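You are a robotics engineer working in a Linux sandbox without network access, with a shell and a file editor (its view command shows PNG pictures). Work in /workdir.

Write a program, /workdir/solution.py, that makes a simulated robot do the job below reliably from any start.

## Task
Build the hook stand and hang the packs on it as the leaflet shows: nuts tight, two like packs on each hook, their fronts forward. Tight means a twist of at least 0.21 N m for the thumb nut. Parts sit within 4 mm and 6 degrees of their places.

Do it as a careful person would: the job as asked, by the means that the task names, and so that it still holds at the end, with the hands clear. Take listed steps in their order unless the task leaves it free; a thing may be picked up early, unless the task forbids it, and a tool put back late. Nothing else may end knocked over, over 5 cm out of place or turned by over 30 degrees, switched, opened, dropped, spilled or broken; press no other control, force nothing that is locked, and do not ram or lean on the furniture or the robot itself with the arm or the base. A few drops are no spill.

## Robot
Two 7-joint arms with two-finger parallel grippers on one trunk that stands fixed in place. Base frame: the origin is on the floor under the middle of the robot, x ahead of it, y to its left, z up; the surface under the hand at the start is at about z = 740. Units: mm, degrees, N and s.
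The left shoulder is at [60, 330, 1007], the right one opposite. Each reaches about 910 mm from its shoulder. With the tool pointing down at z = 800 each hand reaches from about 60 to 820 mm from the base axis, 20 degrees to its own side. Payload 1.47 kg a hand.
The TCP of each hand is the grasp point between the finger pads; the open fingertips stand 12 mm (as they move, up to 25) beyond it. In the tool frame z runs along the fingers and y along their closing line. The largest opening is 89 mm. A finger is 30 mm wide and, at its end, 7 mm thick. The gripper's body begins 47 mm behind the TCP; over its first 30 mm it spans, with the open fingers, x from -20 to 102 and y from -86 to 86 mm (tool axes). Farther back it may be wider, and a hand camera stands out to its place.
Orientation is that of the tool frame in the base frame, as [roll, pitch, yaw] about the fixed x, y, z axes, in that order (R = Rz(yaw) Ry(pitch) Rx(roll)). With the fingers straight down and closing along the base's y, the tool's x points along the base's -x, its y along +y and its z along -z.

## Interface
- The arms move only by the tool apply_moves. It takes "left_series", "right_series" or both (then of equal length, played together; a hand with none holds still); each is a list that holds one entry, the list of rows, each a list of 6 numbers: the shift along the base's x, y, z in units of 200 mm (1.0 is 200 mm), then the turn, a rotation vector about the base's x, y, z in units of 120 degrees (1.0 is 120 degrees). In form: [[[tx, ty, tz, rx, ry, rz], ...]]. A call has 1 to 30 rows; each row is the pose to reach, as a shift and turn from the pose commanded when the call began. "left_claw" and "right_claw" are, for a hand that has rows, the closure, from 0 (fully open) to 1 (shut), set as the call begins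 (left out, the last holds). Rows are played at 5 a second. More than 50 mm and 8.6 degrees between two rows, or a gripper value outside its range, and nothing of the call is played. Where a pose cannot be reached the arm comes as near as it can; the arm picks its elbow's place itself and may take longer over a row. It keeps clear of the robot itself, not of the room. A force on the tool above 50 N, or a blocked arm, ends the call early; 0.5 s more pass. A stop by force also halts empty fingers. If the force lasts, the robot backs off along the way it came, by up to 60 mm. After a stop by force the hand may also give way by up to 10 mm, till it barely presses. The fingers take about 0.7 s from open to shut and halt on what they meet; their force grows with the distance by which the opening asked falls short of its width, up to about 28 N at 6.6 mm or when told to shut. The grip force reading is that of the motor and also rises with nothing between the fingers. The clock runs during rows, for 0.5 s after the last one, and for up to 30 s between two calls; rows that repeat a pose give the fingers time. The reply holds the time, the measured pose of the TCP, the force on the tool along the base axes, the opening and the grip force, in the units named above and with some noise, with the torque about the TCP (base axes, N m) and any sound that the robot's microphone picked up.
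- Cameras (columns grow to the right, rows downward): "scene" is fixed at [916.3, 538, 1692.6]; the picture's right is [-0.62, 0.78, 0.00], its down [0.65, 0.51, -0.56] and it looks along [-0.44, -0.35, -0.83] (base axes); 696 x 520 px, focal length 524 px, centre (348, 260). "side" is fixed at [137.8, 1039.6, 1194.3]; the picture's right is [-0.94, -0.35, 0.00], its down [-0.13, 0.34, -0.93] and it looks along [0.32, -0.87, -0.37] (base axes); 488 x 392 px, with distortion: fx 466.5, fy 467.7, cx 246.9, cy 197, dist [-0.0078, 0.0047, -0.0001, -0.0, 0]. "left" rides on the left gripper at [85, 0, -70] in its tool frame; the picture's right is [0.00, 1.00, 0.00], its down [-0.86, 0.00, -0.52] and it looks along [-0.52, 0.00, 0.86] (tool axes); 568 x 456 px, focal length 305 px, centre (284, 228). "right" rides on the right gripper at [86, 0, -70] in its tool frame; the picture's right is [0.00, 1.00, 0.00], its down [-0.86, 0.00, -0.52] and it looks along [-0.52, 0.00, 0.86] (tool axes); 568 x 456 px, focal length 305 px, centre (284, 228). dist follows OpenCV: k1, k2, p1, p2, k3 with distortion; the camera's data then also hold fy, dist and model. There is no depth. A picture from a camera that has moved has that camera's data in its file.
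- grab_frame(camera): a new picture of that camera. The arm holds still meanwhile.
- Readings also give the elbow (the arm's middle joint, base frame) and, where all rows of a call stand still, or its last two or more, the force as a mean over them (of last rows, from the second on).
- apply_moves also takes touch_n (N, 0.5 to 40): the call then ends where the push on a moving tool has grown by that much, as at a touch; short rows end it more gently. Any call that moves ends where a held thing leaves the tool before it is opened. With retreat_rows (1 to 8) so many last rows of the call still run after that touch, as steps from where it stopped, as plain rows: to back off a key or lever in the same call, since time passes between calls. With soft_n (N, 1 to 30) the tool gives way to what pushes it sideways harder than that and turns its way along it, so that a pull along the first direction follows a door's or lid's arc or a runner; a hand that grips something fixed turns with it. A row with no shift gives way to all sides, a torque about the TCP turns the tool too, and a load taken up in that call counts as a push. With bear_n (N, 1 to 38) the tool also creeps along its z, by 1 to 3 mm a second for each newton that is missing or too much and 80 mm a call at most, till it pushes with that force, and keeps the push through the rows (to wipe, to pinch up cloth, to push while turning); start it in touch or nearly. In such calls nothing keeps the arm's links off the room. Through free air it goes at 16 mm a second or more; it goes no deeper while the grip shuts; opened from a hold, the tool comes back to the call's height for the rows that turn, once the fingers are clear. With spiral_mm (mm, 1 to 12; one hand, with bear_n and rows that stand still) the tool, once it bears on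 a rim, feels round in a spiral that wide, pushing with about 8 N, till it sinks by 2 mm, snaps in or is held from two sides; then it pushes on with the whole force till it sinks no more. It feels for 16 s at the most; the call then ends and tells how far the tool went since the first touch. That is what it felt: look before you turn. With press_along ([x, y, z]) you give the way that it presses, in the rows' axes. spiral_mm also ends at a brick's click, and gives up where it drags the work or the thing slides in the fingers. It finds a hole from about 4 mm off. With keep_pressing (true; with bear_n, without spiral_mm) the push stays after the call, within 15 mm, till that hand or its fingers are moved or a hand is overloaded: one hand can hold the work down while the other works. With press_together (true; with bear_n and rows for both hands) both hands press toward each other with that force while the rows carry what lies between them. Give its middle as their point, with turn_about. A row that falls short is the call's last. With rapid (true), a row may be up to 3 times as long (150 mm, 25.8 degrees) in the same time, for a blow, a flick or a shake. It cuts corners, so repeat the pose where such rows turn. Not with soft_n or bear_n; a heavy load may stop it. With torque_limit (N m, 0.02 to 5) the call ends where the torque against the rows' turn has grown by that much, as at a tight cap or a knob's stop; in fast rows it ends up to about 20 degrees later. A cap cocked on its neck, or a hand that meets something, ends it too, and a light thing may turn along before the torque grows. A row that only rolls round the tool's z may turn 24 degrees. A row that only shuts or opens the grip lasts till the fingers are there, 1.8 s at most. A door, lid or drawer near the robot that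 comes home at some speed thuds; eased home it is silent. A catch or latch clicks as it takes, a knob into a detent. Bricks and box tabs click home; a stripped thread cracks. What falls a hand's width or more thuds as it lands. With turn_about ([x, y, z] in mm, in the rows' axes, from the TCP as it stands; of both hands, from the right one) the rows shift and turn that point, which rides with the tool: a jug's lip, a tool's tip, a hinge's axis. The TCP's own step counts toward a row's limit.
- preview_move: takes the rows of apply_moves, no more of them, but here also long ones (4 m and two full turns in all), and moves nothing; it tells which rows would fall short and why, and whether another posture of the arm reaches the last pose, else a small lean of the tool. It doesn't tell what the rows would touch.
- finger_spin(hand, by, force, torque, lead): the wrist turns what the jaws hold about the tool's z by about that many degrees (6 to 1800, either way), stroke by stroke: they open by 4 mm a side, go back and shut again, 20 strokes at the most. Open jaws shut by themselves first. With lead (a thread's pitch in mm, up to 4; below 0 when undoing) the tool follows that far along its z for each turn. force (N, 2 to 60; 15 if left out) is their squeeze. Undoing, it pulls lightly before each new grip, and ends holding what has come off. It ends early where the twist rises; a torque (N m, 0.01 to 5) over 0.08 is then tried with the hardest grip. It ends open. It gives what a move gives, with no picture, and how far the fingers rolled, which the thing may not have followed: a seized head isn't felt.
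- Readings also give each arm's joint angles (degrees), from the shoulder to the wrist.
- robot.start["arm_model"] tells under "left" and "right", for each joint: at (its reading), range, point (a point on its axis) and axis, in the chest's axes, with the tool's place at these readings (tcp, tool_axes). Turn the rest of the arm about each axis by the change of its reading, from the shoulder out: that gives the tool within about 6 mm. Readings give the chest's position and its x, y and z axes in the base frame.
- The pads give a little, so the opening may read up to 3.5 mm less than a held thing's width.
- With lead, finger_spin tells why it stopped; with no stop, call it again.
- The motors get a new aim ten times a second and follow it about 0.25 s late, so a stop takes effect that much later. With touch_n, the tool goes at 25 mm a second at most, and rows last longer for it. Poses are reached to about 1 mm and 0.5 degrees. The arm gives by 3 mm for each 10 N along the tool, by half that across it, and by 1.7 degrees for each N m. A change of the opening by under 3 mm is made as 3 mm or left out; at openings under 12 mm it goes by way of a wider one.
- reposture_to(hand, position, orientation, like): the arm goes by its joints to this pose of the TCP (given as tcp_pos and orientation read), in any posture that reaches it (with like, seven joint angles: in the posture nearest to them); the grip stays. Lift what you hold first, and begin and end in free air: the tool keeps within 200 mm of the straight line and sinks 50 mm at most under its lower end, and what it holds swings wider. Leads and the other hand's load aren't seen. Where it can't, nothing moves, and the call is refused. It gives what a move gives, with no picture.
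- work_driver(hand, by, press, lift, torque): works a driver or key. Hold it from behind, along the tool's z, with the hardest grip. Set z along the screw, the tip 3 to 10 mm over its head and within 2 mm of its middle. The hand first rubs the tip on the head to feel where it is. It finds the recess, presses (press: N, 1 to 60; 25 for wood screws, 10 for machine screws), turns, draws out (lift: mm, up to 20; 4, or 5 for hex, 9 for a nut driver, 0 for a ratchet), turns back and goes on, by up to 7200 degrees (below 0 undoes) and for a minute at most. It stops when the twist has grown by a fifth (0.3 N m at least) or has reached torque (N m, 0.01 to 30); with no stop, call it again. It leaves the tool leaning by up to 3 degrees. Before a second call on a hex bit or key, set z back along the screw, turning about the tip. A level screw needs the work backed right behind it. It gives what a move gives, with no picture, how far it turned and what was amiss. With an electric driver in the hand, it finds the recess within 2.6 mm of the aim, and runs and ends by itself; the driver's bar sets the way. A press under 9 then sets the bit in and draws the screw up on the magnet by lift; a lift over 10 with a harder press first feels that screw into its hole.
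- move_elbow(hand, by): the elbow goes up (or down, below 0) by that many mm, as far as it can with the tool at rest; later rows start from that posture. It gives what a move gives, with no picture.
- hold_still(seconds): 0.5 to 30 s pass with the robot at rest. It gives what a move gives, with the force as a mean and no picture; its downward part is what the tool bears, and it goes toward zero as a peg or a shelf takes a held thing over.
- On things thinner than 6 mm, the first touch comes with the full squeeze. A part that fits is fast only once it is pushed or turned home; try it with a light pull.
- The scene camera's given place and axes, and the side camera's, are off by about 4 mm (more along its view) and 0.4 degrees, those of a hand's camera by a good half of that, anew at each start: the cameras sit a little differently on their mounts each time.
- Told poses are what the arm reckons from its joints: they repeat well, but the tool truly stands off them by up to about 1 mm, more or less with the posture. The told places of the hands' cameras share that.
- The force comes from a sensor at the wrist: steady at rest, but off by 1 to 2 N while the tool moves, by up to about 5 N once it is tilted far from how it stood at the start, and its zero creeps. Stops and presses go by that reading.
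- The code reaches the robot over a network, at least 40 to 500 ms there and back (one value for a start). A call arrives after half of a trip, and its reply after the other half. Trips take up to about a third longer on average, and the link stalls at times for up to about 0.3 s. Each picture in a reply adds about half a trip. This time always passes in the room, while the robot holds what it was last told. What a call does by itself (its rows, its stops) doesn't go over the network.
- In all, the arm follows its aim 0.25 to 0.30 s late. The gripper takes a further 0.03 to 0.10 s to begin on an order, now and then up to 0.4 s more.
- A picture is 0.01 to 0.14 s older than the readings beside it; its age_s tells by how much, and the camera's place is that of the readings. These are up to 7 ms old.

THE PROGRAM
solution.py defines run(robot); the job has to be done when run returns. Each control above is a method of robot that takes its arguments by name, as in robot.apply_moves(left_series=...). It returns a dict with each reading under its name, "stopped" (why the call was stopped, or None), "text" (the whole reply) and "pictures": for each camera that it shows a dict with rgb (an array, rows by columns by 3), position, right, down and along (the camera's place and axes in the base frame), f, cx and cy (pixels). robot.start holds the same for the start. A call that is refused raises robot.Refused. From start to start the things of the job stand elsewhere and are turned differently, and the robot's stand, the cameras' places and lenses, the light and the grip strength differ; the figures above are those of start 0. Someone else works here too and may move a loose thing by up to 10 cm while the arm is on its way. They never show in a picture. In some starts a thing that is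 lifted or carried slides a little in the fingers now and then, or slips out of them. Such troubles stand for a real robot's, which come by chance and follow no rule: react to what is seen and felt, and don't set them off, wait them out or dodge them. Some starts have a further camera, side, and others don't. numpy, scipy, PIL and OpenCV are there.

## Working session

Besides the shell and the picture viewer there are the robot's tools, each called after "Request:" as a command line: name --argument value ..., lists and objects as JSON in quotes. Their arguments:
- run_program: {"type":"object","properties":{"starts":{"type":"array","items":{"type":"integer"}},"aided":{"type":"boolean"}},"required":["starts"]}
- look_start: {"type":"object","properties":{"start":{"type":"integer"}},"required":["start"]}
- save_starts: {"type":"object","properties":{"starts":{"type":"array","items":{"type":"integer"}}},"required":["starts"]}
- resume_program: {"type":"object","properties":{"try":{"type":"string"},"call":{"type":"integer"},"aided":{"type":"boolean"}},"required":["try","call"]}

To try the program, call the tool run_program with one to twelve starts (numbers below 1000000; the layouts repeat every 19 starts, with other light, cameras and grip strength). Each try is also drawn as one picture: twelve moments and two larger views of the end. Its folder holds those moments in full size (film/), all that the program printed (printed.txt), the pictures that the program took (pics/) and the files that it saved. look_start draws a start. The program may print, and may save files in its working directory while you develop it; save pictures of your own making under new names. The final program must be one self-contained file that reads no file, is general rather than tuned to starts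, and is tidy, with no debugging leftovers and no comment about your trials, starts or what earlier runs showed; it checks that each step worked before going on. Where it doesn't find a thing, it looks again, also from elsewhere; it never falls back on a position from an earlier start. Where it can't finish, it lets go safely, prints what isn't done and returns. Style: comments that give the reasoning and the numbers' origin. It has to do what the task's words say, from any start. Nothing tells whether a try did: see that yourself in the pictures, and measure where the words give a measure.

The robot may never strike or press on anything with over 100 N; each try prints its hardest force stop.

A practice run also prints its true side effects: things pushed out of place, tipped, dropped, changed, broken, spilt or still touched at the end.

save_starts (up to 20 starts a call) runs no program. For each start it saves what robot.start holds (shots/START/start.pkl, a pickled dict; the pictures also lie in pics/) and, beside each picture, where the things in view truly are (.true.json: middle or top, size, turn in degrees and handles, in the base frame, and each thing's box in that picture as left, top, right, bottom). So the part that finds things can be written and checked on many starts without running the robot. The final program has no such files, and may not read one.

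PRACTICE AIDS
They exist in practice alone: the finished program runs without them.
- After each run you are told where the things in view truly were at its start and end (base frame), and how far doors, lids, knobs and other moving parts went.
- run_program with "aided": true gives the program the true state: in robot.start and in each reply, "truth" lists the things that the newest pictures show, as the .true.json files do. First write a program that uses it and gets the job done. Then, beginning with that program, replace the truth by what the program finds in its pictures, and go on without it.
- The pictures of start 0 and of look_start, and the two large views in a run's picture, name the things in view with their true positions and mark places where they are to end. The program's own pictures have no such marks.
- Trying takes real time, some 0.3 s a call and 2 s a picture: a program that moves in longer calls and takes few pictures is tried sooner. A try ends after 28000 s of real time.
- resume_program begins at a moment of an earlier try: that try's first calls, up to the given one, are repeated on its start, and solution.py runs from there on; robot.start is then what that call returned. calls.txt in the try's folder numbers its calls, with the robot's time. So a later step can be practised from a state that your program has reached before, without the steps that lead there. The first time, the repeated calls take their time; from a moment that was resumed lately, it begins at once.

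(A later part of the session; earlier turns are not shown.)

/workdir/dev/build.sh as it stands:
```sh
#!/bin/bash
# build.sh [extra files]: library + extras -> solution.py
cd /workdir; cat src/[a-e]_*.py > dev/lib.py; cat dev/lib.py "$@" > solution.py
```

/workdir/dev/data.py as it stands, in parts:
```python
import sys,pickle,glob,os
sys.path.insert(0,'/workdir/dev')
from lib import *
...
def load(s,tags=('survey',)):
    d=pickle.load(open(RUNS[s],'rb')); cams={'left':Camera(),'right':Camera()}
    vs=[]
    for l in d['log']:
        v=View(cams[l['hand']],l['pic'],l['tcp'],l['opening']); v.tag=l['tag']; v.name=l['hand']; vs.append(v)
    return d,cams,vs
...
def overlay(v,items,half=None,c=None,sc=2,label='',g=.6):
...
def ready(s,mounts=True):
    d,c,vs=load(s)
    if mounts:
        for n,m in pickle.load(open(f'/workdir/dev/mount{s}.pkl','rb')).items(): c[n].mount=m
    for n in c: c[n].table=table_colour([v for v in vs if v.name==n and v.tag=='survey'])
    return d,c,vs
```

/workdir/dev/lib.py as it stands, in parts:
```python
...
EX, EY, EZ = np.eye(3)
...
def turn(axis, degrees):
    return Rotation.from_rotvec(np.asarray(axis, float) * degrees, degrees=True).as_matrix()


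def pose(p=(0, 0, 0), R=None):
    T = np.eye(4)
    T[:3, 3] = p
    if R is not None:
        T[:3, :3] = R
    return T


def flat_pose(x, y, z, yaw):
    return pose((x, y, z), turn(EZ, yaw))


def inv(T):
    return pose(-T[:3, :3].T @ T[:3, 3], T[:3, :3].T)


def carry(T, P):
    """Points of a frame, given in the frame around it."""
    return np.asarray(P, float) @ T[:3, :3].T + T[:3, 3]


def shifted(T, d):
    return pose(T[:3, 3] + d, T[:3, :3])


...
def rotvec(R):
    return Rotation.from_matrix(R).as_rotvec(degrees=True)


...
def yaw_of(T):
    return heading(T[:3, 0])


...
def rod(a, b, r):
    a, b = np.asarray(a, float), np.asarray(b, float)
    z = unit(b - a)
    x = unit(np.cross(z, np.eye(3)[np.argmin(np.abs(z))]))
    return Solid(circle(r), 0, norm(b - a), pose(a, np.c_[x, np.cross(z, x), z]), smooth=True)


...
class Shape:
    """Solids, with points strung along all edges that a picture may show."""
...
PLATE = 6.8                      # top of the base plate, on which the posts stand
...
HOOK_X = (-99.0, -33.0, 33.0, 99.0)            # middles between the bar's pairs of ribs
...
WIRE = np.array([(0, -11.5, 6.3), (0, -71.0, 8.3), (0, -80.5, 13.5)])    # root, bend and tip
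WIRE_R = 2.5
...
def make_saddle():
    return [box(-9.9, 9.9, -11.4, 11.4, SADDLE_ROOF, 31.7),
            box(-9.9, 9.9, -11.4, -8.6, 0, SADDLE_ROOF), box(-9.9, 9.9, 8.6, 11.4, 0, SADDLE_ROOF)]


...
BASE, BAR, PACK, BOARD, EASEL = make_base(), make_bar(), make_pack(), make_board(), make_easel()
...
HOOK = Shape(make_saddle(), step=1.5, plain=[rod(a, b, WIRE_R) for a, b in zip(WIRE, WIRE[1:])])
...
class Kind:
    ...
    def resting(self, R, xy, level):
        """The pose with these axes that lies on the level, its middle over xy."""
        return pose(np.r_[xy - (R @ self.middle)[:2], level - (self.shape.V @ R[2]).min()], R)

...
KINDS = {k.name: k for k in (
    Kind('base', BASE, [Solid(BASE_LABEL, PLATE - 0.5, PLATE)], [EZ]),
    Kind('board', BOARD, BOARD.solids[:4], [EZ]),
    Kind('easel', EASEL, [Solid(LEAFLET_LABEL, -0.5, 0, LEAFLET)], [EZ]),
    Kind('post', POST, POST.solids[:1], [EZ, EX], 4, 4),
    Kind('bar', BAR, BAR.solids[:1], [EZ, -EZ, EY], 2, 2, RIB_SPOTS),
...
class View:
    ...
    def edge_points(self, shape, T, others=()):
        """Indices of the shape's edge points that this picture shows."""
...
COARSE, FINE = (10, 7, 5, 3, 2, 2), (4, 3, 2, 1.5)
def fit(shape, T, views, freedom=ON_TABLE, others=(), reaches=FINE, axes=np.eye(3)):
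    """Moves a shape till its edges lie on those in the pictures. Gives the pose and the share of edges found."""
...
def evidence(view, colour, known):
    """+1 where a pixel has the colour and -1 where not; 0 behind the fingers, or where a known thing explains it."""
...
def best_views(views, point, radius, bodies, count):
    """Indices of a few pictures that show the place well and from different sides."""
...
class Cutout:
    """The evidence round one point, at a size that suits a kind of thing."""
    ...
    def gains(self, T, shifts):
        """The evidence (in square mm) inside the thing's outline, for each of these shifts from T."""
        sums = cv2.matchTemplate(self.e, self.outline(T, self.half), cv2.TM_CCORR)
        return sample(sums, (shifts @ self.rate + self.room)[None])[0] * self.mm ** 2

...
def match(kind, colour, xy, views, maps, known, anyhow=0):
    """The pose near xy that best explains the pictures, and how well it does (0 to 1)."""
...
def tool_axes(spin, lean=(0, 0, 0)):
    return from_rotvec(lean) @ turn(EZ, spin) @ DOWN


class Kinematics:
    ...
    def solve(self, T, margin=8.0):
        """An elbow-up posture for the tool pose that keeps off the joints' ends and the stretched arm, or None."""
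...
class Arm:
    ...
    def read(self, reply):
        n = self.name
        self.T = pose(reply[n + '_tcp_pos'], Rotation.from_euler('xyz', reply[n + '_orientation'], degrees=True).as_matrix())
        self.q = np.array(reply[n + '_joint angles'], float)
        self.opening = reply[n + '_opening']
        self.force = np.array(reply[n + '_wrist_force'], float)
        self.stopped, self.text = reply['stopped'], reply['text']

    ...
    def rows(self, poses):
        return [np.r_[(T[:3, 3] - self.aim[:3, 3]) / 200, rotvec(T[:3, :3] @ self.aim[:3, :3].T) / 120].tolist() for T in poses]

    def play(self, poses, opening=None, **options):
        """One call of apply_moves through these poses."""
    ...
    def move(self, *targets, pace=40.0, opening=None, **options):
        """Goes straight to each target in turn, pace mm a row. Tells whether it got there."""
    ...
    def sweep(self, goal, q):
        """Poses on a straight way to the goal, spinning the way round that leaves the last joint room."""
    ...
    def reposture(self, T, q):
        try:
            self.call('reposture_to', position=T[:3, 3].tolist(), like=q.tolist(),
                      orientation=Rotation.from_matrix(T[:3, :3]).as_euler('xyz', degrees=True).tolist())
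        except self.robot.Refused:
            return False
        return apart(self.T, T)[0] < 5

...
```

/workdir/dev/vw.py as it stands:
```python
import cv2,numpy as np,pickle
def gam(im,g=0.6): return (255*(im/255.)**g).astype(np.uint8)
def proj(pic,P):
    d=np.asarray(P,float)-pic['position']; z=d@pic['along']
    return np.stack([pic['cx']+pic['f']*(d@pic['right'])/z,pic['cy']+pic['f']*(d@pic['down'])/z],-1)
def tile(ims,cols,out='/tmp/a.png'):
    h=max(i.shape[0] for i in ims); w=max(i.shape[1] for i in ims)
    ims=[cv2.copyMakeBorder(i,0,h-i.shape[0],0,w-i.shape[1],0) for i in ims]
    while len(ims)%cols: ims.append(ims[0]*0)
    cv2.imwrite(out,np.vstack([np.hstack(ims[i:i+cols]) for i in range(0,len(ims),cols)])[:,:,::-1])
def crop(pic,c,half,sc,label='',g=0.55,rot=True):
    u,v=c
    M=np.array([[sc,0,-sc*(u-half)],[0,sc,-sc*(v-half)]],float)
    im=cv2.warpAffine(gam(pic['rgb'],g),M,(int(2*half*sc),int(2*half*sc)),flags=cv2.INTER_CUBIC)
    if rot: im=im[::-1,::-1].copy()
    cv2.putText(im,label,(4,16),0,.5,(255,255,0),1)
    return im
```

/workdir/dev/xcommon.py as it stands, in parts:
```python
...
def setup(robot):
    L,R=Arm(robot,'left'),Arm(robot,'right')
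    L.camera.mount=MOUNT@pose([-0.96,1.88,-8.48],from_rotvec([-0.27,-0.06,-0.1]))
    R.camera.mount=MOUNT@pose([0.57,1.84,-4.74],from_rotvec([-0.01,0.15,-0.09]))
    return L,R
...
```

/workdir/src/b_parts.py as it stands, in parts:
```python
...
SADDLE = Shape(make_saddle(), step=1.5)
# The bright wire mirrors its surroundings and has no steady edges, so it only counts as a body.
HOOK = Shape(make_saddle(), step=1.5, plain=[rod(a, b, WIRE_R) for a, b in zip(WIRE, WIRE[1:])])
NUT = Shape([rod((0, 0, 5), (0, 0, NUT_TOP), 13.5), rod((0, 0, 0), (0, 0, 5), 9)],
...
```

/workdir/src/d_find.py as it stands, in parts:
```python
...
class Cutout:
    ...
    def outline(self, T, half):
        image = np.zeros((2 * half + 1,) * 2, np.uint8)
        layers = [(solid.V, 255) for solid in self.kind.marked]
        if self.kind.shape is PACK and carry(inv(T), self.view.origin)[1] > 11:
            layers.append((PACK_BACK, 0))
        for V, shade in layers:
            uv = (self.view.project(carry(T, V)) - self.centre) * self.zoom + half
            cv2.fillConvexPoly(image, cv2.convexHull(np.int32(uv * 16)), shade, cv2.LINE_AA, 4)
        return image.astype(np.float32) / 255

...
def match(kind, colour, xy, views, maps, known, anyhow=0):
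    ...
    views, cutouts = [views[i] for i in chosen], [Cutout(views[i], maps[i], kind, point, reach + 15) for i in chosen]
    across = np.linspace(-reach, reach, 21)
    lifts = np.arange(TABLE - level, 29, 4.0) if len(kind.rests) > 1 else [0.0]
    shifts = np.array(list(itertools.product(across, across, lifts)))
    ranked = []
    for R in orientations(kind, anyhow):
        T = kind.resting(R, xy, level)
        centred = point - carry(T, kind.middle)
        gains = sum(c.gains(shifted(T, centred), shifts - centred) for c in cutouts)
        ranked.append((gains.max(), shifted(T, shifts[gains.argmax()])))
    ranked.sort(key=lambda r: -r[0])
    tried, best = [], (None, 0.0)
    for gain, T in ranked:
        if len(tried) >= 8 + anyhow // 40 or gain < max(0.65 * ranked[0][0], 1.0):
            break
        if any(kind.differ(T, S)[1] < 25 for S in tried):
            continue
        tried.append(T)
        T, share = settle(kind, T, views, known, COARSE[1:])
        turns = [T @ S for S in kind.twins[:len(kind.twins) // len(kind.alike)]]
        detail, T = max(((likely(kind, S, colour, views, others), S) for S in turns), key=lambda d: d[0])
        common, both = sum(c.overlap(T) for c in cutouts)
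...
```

View /tmp/a.png

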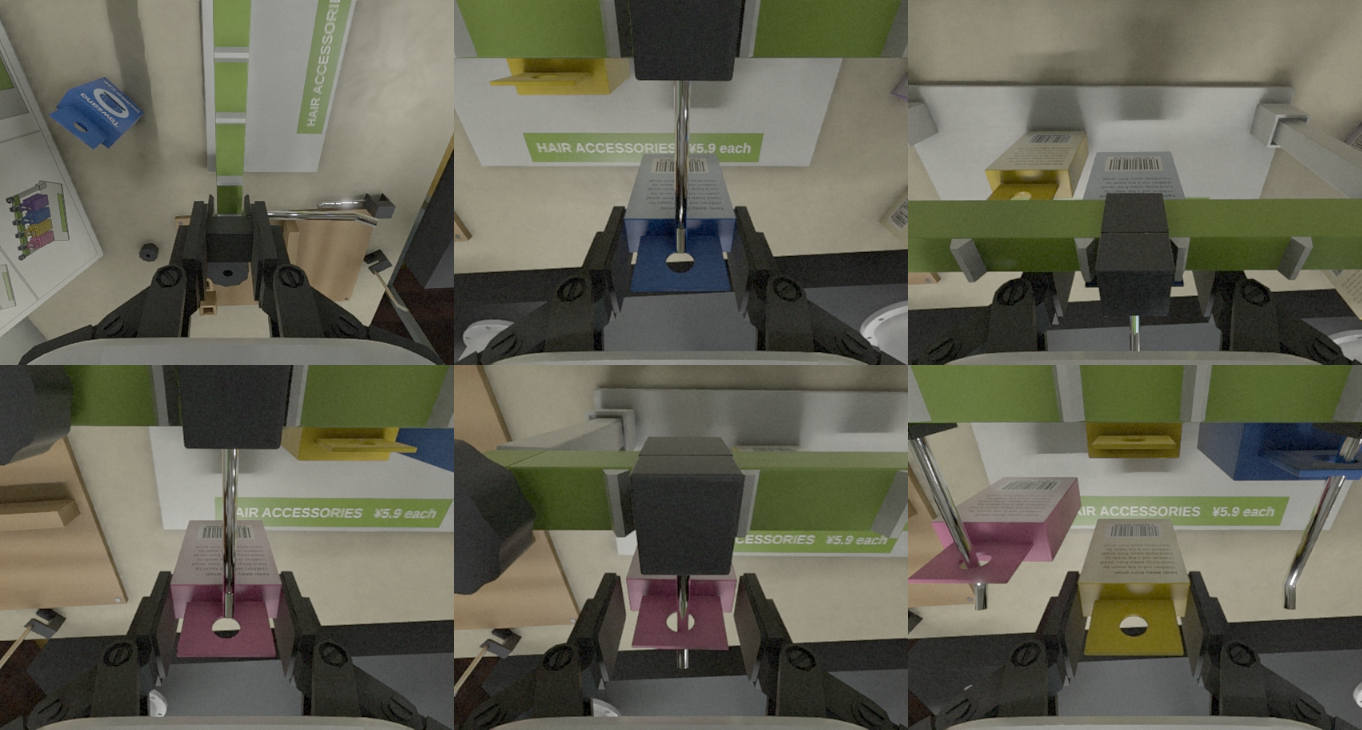

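```bash
cd /workdir && cat > /tmp/t.py <<'E'
import sys; sys.path.insert(0,'/workdir/dev')
from data import *
d,c,vs=ready(2); vs=[v for v in vs if v.tag=='survey']; maps=[evidence(v,'green',[]) for v in vs]
old=lib.settle
def st(kind,T,views,known,r):
    T2,s=old(kind,T,views,known,r); print(T[:3,3].round(),round(yaw_of(T)),T2[:3,3].round(),round(yaw_of(T2)),s,[len(v.edge_points(EASEL,T)) for v in views]); return T2,s
lib.settle=st
T,q=match(KINDS['easel'],'green',np.array([712,-260.]),vs,maps,[]); print(q)
# wire edges in the hook fit
V=pickle.load(open('/workdir/dev/v010.pkl','rb'))
HW=Shape(make_saddle()+[rod(a,b,WIRE_R) for a,b in zip(WIRE,WIRE[1:])],step=1.5)
Q=flat_pose(447.7,38,740,-94.24)@pose((0,45,PLATE+127.5))
for idx,k in (((6,7),0),((22,23),0),((55,56),0),((18,19),2),((44,45),2),((48,),2),((49,),2),((59,),0),((60,),0)):
    S=Q@pose((HOOK_X[k],0,.7)); o=[]
    for sh in (HOOK,HW):
        H,s=fit(sh,S,[V[i] for i in idx],(3,3,1.5,2,1,5),[(BAR,Q)]); o.append(f"{s:.2f} tip {carry(inv(S)@H,WIRE[2]).round(1)} root {carry(inv(S)@H,WIRE[0]).round(1)}")
    print(idx,k,*o)
E
python3 /tmp/t.py
```

```text
[ 731. -368.  740.] 93 [ 730. -371.  740.] 93 0.1467879216409376 [277, 0, 239, 230, 0]
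0.06575596485042132
(6, 7) 0 0.89 tip [  0.7 -80.9  13.8] root [  0.4 -11.9   6.8] 0.76 tip [  0.8 -80.9  13.6] root [  0.4 -11.9   6.7]
(22, 23) 0 0.86 tip [  0.4 -80.9  14.1] root [  0.6 -11.9   7.2] 0.84 tip [  0.9 -80.9  14.1] root [  0.7 -11.9   7.1]
(55, 56) 0 0.81 tip [  0.3 -80.8  14.2] root [  0.6 -11.7   7.3] 0.79 tip [  1.  -80.7  14.1] root [  0.7 -11.7   7.1]
(18, 19) 2 0.90 tip [ -0.5 -80.5  13.5] root [  0.2 -11.5   6.6] 0.74 tip [  0.1 -80.6  13.4] root [  0.3 -11.5   6.7]
(44, 45) 2 0.87 tip [ -0.2 -80.5  14.2] root [  0.4 -11.4   7.3] 0.81 tip [  0.  -80.5  14.2] root [  0.4 -11.4   7.3]
(48,) 2 0.00 tip [ -0.  -80.5  13.5] root [ -0.  -11.5   6.3] 0.73 tip [ -0.3 -81.7  13.5] root [  0.5 -12.7   6.2]
(49,) 2 0.70 tip [ -0.  -80.7  13.6] root [  0.6 -11.7   6.4] 0.60 tip [ -0.1 -80.8  14. ] root [  0.4 -11.9   6.5]
(59,) 0 0.00 tip [ -0.  -80.5  13.5] root [ -0.  -11.5   6.3] 0.59 tip [  0.4 -80.2  13.4] root [  0.6 -11.2   6.2]
(60,) 0 0.69 tip [  0.5 -81.4  13.5] root [  0.8 -12.4   6.3] 0.62 tip [  0.8 -81.4  13.4] root [  0.6 -12.4   6.2]
```

```bash
cd /workdir && cat > /tmp/t.py <<'E'
import sys; sys.path.insert(0,'/workdir/dev')
from data import *
d,c,vs=ready(2); vs=[v for v in vs if v.tag=='survey']; maps=[evidence(v,'green',[]) for v in vs]
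k=KINDS['easel']; xy=np.array([712,-260.]); T=k.resting(turn(EZ,-87),xy,740); print(T[:3,3],k.middle)
I=best_views(vs,np.r_[xy,763],54,[],5)
T2,s=fit(EASEL,T,[vs[i] for i in I],reaches=COARSE); print(T2[:3,3],yaw_of(T2),s)
p=np.r_[xy,763]; C=[Cutout(vs[i],maps[i],k,p,53) for i in I]
sh=np.array(list(itertools.product(np.linspace(-38,38,21),np.linspace(-38,38,21),[0])))
for a in (-87,93):
    T=k.resting(turn(EZ,a),xy,740); g=np.array([c.gains(T,sh) for c in C]); j=g.sum(0).argmax(); print(a,sh[j],g[:,j].round(),g.max(1).round())
tile([overlay(vs[i],[(EASEL,T2)],90,p,1.8) for i in I],5)
E
python3 /tmp/t.py
```

```text
[ 693.23984947 -159.34388471  740.        ] [101.5         13.46650635  22.8246732 ]
[ 693.50785792 -169.06400089  740.00026586] -86.91086236283778 0.87301356
-87 [ 0.  -7.6  0. ] [  97.  662.  -64.  188. -865.] [  97.  662.  -64.  188. -864.]
93 [ 0.  -7.6  0. ] [-357.  340.  252.  377. -197.] [-357.  340.  254.  381. -197.]
```

View /tmp/a.png

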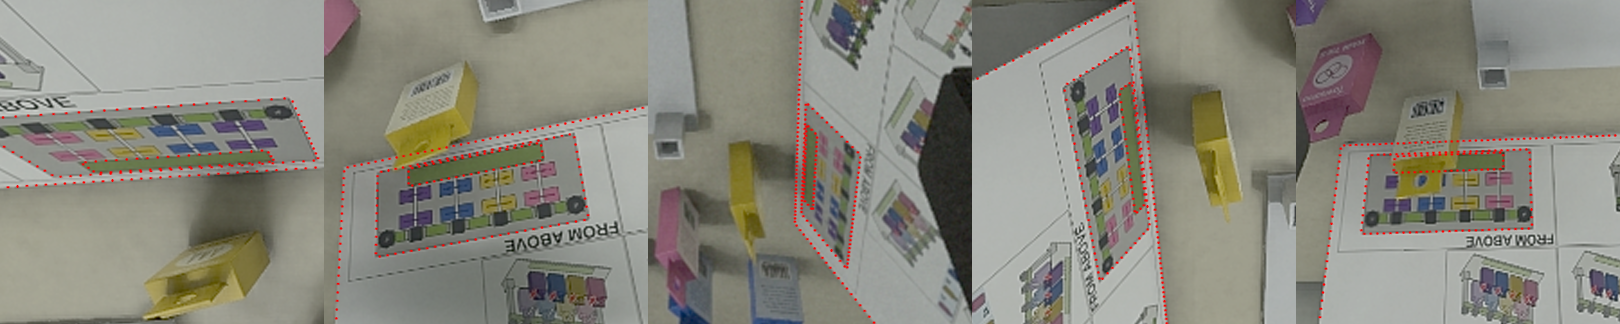

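```bash
cd /workdir && python3 - <<'E'
s=open('src/d_find.py').read()
s=s.replace("shade, cv2.LINE_AA, 4)","shade, cv2.LINE_8, 4)").replace("(solid.V, 255)","(solid.V, 1)")
s=s.replace("image = np.zeros((2 * half + 1,) * 2, np.uint8)","image = np.zeros((2 * half + 1,) * 2, np.float32)").replace("return image.astype(np.float32) / 255","return image")
s=s.replace("""        gains = sum(c.gains(shifted(T, centred), shifts - centred) for c in cutouts)
""","""        # A picture in which something unknown hides the thing must not outvote the others.
        gains = sum(np.maximum(g, 0.2 * g) for g in (c.gains(shifted(T, centred), shifts - centred) for c in cutouts))
""")
s=s.replace("gain < max(0.65 * ranked[0][0], 1.0):","gain < max((0.7 if len(tried) > 1 else 0.3) * ranked[0][0], 1.0):")
open('src/d_find.py','w').write(s)
s=open('src/b_parts.py').read()
s=s.replace("# The bright wire mirrors its surroundings and has no steady edges, so it only counts as a body.\n","")
s=s.replace("HOOK = Shape(make_saddle(), step=1.5, plain=[rod(a, b, WIRE_R) for a, b in zip(WIRE, WIRE[1:])])","HOOK = Shape(make_saddle() + [rod(a, b, WIRE_R) for a, b in zip(WIRE, WIRE[1:])], step=1.8)")
open('src/b_parts.py','w').write(s)
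E
dev/build.sh; export OMP_NUM_THREADS=1; (python3 dev/t_find.py 0 1 2 3 4 6 8 > /tmp/o1 &  python3 dev/t_find.py 9 12 13 14 16 17 18 > /tmp/o2; wait); cat /tmp/o1 /tmp/o2 | sed 's/pack //g; s/\[ [0-9. ]*\]//'
```

```text
0  boar 0.72; base 0.43 |0.08; bar 0.56; ease 0.58; 0.74 0.59; 0.69 0.65 |0.15; 0.73 0.38; 0.68 0.63; hook 0.79 n 0.69 n 0.60 h 0.58 h t90 0.50 h 0.30 h |0.13 n;   time 37
1  boar 0.66; base 0.43 |0.12; bar 0.48; ease 0.58; 0.70 0.67; 0.66 0.58 |0.06; 0.67 0.65; 0.62 0.58; hook 0.71 n 0.67 n 0.42 h 0.39 h 0.38 h 0.37 h |0.08 n;   time 36
2  boar 0.81; base 0.40 |0.08; bar 0.55; ease 0.46; 0.77 0.72; 0.80 0.71 |0.08; 0.80 0.74; 0.76 0.72; hook 0.77 n 0.76 n 0.42 h 0.41 h 0.39 h 0.30 h |0.15 n;   time 37
3  boar 0.73; base 0.31 |0.30; bar 0.56; ease 0.58; 0.75 0.74; 0.74 0.64 |0.11; 0.66 0.65; 0.80 0.77; hook 0.80 n 0.71 n 0.54 h 0.52 h 0.49 h 0.29 h |0.11 n;   time 40
4  boar 0.76; base 0.60 |0.47; bar 0.56; ease 0.64; 0.62 0.51; 0.73 0.70; 0.68 0.65; 0.75 0.74; hook 0.68 n 0.66 n 0.62 h 0.49 h 0.49 h 0.48 h;   time 35
6  boar 0.67; base 0.36 |0.35; bar 0.53; ease 0.54; 0.69 0.65; 0.74 0.68 |0.09; 0.77 0.49; 0.77 0.72; hook 0.76 n 0.67 n 0.46 h 0.39 h 0.33 n t3 0.31 h e3/-5 |0.13 n;   time 35
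8  boar 0.73; base 0.34 |0.11; bar 0.46; ease 0.53; 0.82 0.77; 0.77 0.69 |0.18; 0.75 0.64; 0.77 0.71; hook 0.80 n 0.61 h 0.59 n 0.56 h t10 0.46 h 0.34 h |0.27 n;   time 40
9  boar 0.68; base 0.44 |0.10; bar 0.52; ease 0.62; 0.64 0.63; 0.65 0.57 |0.10; 0.68 0.67; 0.67 0.66; hook 0.65 n 0.63 n t90 0.57 h 0.40 h 0.36 h e3/-0 0.30 h |0.12 n;   time 37
12  boar 0.65; base 0.55 |0.06; bar 0.48; ease 0.67; 0.71 0.38; 0.72 0.59 |0.04; 0.64 0.54; 0.66 0.55; hook 0.76 n 0.75 n 0.52 h 0.35 h 0.35 h e4/-3 0.35 n t10;   time 36
13  boar 0.75; base 0.51 |0.08; bar 0.53; ease 0.61; 0.71 0.70; 0.73 0.69; 0.70 0.51; 0.79 0.74; hook 0.72 n t90 0.65 n 0.62 h 0.45 h t90 0.43 h 0.39 h |0.12 n;   time 37
14  boar 0.78; base 0.43 |0.10; bar 0.51; ease 0.60; 0.65 0.62; 0.71 0.68 |0.14; 0.74 0.58; 0.76 0.69; hook 0.78 n 0.75 n 0.55 h t90 0.42 h 0.34 h 0.31 h |0.09 n;   time 42
16  boar 0.67; base 0.38 |0.06; bar 0.39; ease 0.48; 0.68 0.63; 0.59 0.57 |0.16; 0.71 0.64; 0.71 0.64; hook 0.81 n 0.61 n 0.54 h 0.38 h 0.36 h 0.35 h |0.10 n;   time 38
17  boar 0.66; base 0.35 |0.12; bar 0.42; ease 0.42; 0.57 0.56; 0.58 0.52 |0.16; 0.67 0.55; 0.60 0.49; hook 0.68 n 0.61 n 0.53 h 0.48 h 0.45 h 0.33 h |0.11 n;   time 37
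18  boar 0.75; base 0.33 |0.08; bar 0.47 t2; ease 0.58; 0.56 0.36; 0.61 0.49; 0.59 0.55; 0.64 0.55; hook 0.75 n 0.74 n 0.55 h 0.47 h 0.40 h 0.34 h |0.17 n;   time 37
```

```bash
cd /workdir && python3 - <<'E'
s=open('src/b_parts.py').read()
s=s.replace("HOOK = Shape(make_saddle() + [rod(a, b, WIRE_R) for a, b in zip(WIRE, WIRE[1:])], step=1.8)","""# The bright wire mirrors its surroundings, and its edges are only steady from close by.
HOOK = Shape(make_saddle(), step=1.5, plain=[rod(a, b, WIRE_R) for a, b in zip(WIRE, WIRE[1:])])
NEAR_HOOK = Shape(HOOK.solids, step=1.5)""")
open('src/b_parts.py','w').write(s)
E
cat > dev/x4.py <<'E'
def run(robot):
    L,R=setup(robot)
    T=pose((300,-560,1080),tool_axes(-100)); R.reposture(T,R.joints.solve(T))
    T=pose((450,250,1080),tool_axes(100)); L.reposture(T,L.joints.solve(T))
    def e(T): return f"{(L.T-T)[:3,3].round(2)}{rotvec(L.T[:3,:3]@T[:3,:3].T).round(2)}"
    for p,s in (((480,-100,1000),170),((600,60,1000),90)):
        T=pose(p,tool_axes(s)); L.move(*L.sweep(T,L.joints.solve(T)),pace=48); print('arrive',e(T))
        L.play([T]*2); print(' again',e(T))
        for k in range(3):
            C=shifted(L.aim,T[:3,3]-L.T[:3,3]); L.play([C]*2); print(' trim',e(T),(C-T)[:3,3].round(2))
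        for k in range(3):
            T=shifted(T,-EZ*10); L.move(shifted(L.aim,-EZ*10),pace=4,touch_n=8); print(' down',e(T))
    rng=np.random.default_rng(1)
    T=pose((450,250,1080),tool_axes(140)); L.move(*L.sweep(T,L.joints.solve(T)),pace=48)
    n=0
    while n<26:
        a=rng.uniform(0,6.283); tl=rng.choice([0,15,45,45,60]); p=(rng.uniform(250,850),rng.uniform(-250,600),rng.uniform(770,900))
        T=pose(p,tool_axes(rng.uniform(0,360),tl*np.array([np.cos(a),np.sin(a),0]))); q=L.joints.solve(T)
        if q is None: continue
        n+=1; P=L.sweep(T,q); Q=[L.joints.solve(x,3) for x in P]
        if len(P)>30: P=P[::-2][::-1]
        r=robot.preview_move(left_series=[L.rows(P)])
        print(np.round(p).astype(int),tl,q.round().astype(int),sum(x is None for x in Q),r['text'][:150].replace('\n',' '))
E
dev/build.sh dev/xcommon.py dev/x4.py
```

```text
(no output)
```

Request:
run_program --starts '[0]' --aided true

```text
start 0: the program ran to its end; ended at 37 s after 45 calls; force stops 0; side effects: none; picture: runs/011_start0/film.png
truly, at the start (base frame, mm): hook stand base middle [447.0, 38.0, 759.0], turned -94.0 degrees; square post middle [555.0, 450.0, 827.0], turned -90.0 degrees; square post middle [555.0, 380.0, 827.0], turned -90.0 degrees; crossbar middle [303.0, 8.0, 752.0], turned 83.0 degrees; saddle hook middle [393.0, 506.0, 756.0], turned 62.0 degrees; hair tie pack middle [525.0, -310.0, 789.0], turned -88.0 degrees; hair tie pack middle [579.0, -237.0, 789.0], turned -169.0 degrees; saddle hook middle [275.0, 373.0, 787.0], turned 128.0 degrees; hair clip pack middle [408.0, -336.0, 789.0], turned -56.0 degrees; hair clip pack middle [305.0, -235.0, 789.0], turned -17.0 degrees; saddle hook middle [615.0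, 546.0, 756.0], turned -179.0 degrees; shower cap pack middle [380.0, -403.0, 789.0], turned 156.0 degrees; shower cap pack middle [618.0, 102.0, 789.0], turned -51.0 degrees; saddle hook middle [341.0, 254.0, 756.0], turned 88.0 degrees; hair net pack middle [657.0, -403.0, 789.0], turned 173.0 degrees; hair net pack middle [448.0, -199.0, 789.0], turned -28.0 degrees
truly, at the end (base frame, mm): hook stand base middle [447.0, 38.0, 759.0], turned -94.0 degrees; square post middle [555.0, 450.0, 827.0], turned -90.0 degrees; square post middle [555.0, 380.0, 827.0], turned -90.0 degrees; crossbar middle [303.0, 8.0, 752.0], turned 83.0 degrees; saddle hook middle [393.0, 506.0, 756.0], turned 62.0 degrees; hair tie pack middle [525.0, -310.0, 789.0], turned -88.0 degrees; hair tie pack middle [579.0, -237.0, 789.0], turned -169.0 degrees; saddle hook middle [275.0, 373.0, 787.0], turned 128.0 degrees; hair clip pack middle [408.0, -336.0, 789.0], turned -56.0 degrees; hair clip pack middle [305.0, -235.0, 789.0], turned -17.0 degrees; saddle hook middle [615.0, 546.0, 756.0], turned -179.0 degrees; shower cap pack middle [380.0, -403.0, 789.0], turned 156.0 degrees; shower cap pack middle [618.0, 102.0, 789.0], turned -51.0 degrees; saddle hook middle [341.0, 254.0, 756.0], turned 88.0 degrees; hair net pack middle [657.0, -403.0, 789.0], turned 173.0 degrees; hair net pack middle [448.0, -199.0, 789.0], turned -28.0 degrees
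 0.3 -0.3][-0.   0.   0.2] [ 0.  -0.3  0.4]
 trim [0.  0.3 0.5][-0.   0.   0.1] [ 0.  -0.6  0.7]
 trim [ 0.7 -0.5 -0.4][-0.   0.   0.1] [ 0.  -0.9  0.2]
 down [ 0.1 -0.6 -0.6][ 0.1  -0.02  0.1 ]
 down [ 0.2 -0.9 -0.4][ 0.1  -0.02  0.1 ]
 down [-0.4 -0.3 -0.4][-0.   0.   0.2]
arrive [ 0.3  0.9 -0.7][ 0.  -0.2  0.2]
 again [ 0.1  0.7 -0.7][ 0.  -0.2  0.3]
 trim [ 0.1 -0.5  0.5][ 0.  -0.2  0.3] [-0.1 -0.7  0.7]
 trim [-0.1  0.3  0.4][ 0.  -0.2  0.3] [-0.2 -0.2  0.2]
 trim [-0.2  0.1 -0.9][ 0.  -0.2  0.3] [-0.1 -0.5 -0.2]
 down [ 0.  -0.2 -0.8][ 0.  -0.2  0.3]
 down [ 0.3 -0.3 -0.5][ 0.  -0.2  0.3]
 down [-0.4  0.  -0.4][ 0.  -0.2  0.3]
[336 556 811] 45 [-56  21   0 122  27  76 -99] 0 every row is in reach
[496 217 774] 60 [  34   20   -1  144 -109   53 -135] 0 every row is in reach
[372 -27 868] 15 [ 43   7   0 127  21  45 -50] 0 every row is in reach
[635 475 847] 45 [  1  45  -1  78 -41  81 -70] 0 every row is in reach
[557 390 789] 45 [  -3   17   -2  135 -123   23 -131] 0 every row is in reach
[722 -87 874] 45 [ 34  47  -4  84 -29   6 -51] 0 every row is in reach
[637 362 879] 60 [ 17  41  -1  86 -55  85 -40] 0 every row is in reach
[504 251 773] 45 [ 26  19  -1 136 -76  45 154] 0 every row is in reach
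[781 311 802] 60 [ 17  58  -2  71 -72  61 157] 0 every row is in reach
[ 503 -160  852] 15 [44 58  0 48 11 85 -1] 0 every row is in reach
[509 487 852] 45 [-22   2   0 143 105  22  -8] 0 every row is in reach
[405 399 861] 15 [ -10   -2    0  136   -2   61 -142] 0 every row is in reach
[503 315 829] 0 [  2   7   0 133   0  39  33] 0 every row is in reach
[469 131 818] 45 [ 41  11  -1 138 -75  44 -37] 0 every row is in reach
[420  17 811] 45 [ 34  49   0  74  12 100  59] 0 every row is in reach
[725 395 848] 60 [  12   51   -1   77  -64   73 -166] 0 every row is in reach
[ 550 -184  833] 45 [ 50  40  -5  95 -76  15  14] 0 every row is in reach
[363  84 800] 60 [ 41  49   0  82  -3 109 165] 0 every row is in reach
[635  74 820] 15 [19 47  0 73 14 69 15] 0 every row is in reach
[613 435 852] 15 [-10  37   0  83  -2  75 -59] 0 every row is in reach
[266 130 818] 60 [ 82  -9   0 171 -84  60 147] 1 every row is in reach
[587  80 873] 15 [27 39  0 75 -4 80 66] 0 every row is in reach
[689 262 807] 15 [  9  36  -1  97 -18  38 124] 0 every row is in reach
[270 -91 858] 0 [ 63   9   0 126   0  46  89] 0 every row is in reach
[343 184 789] 0 [ 27  -7   0 160   0  27 106] 0 every row is in reach
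[ 330 -211  793] 60 [ 45  73   1  43  46 103 -71] 0 every row is in reach
```

```bash
cd /workdir && cat $(ls -d runs/* | tail -1)/printed.txt | cut -c1-190
```

```text
arrive [-0.2  0.2  0. ][ 0.1  -0.02  0.2 ]
 again [ 0.   0.3 -0.4][-0.   0.   0.2]
 trim [ 0.   0.3 -0.3][-0.   0.   0.2] [ 0.  -0.3  0.4]
 trim [0.  0.3 0.5][-0.   0.   0.1] [ 0.  -0.6  0.7]
 trim [ 0.7 -0.5 -0.4][-0.   0.   0.1] [ 0.  -0.9  0.2]
 down [ 0.1 -0.6 -0.6][ 0.1  -0.02  0.1 ]
 down [ 0.2 -0.9 -0.4][ 0.1  -0.02  0.1 ]
 down [-0.4 -0.3 -0.4][-0.   0.   0.2]
arrive [ 0.3  0.9 -0.7][ 0.  -0.2  0.2]
 again [ 0.1  0.7 -0.7][ 0.  -0.2  0.3]
 trim [ 0.1 -0.5  0.5][ 0.  -0.2  0.3] [-0.1 -0.7  0.7]
 trim [-0.1  0.3  0.4][ 0.  -0.2  0.3] [-0.2 -0.2  0.2]
 trim [-0.2  0.1 -0.9][ 0.  -0.2  0.3] [-0.1 -0.5 -0.2]
 down [ 0.  -0.2 -0.8][ 0.  -0.2  0.3]
 down [ 0.3 -0.3 -0.5][ 0.  -0.2  0.3]
 down [-0.4  0.  -0.4][ 0.  -0.2  0.3]
[336 556 811] 45 [-56  21   0 122  27  76 -99] 0 every row is in reach
[496 217 774] 60 [  34   20   -1  144 -109   53 -135] 0 every row is in reach
[372 -27 868] 15 [ 43   7   0 127  21  45 -50] 0 every row is in reach
[635 475 847] 45 [  1  45  -1  78 -41  81 -70] 0 every row is in reach
[557 390 789] 45 [  -3   17   -2  135 -123   23 -131] 0 every row is in reach
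[722 -87 874] 45 [ 34  47  -4  84 -29   6 -51] 0 every row is in reach
[637 362 879] 60 [ 17  41  -1  86 -55  85 -40] 0 every row is in reach
[504 251 773] 45 [ 26  19  -1 136 -76  45 154] 0 every row is in reach
[781 311 802] 60 [ 17  58  -2  71 -72  61 157] 0 every row is in reach
[ 503 -160  852] 15 [44 58  0 48 11 85 -1] 0 every row is in reach
[509 487 852] 45 [-22   2   0 143 105  22  -8] 0 every row is in reach
[405 399 861] 15 [ -10   -2    0  136   -2   61 -142] 0 every row is in reach
[503 315 829] 0 [  2   7   0 133   0  39  33] 0 every row is in reach
[469 131 818] 45 [ 41  11  -1 138 -75  44 -37] 0 every row is in reach
[420  17 811] 45 [ 34  49   0  74  12 100  59] 0 every row is in reach
[725 395 848] 60 [  12   51   -1   77  -64   73 -166] 0 every row is in reach
[ 550 -184  833] 45 [ 50  40  -5  95 -76  15  14] 0 every row is in reach
[363  84 800] 60 [ 41  49   0  82  -3 109 165] 0 every row is in reach
[635  74 820] 15 [19 47  0 73 14 69 15] 0 every row is in reach
[613 435 852] 15 [-10  37   0  83  -2  75 -59] 0 every row is in reach
[266 130 818] 60 [ 82  -9   0 171 -84  60 147] 1 every row is in reach
[587  80 873] 15 [27 39  0 75 -4 80 66] 0 every row is in reach
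[689 262 807] 15 [  9  36  -1  97 -18  38 124] 0 every row is in reach
[270 -91 858] 0 [ 63   9   0 126   0  46  89] 0 every row is in reach
[343 184 789] 0 [ 27  -7   0 160   0  27 106] 0 every row is in reach
[ 330 -211  793] 60 [ 45  73   1  43  46 103 -71] 0 every row is in reach
```

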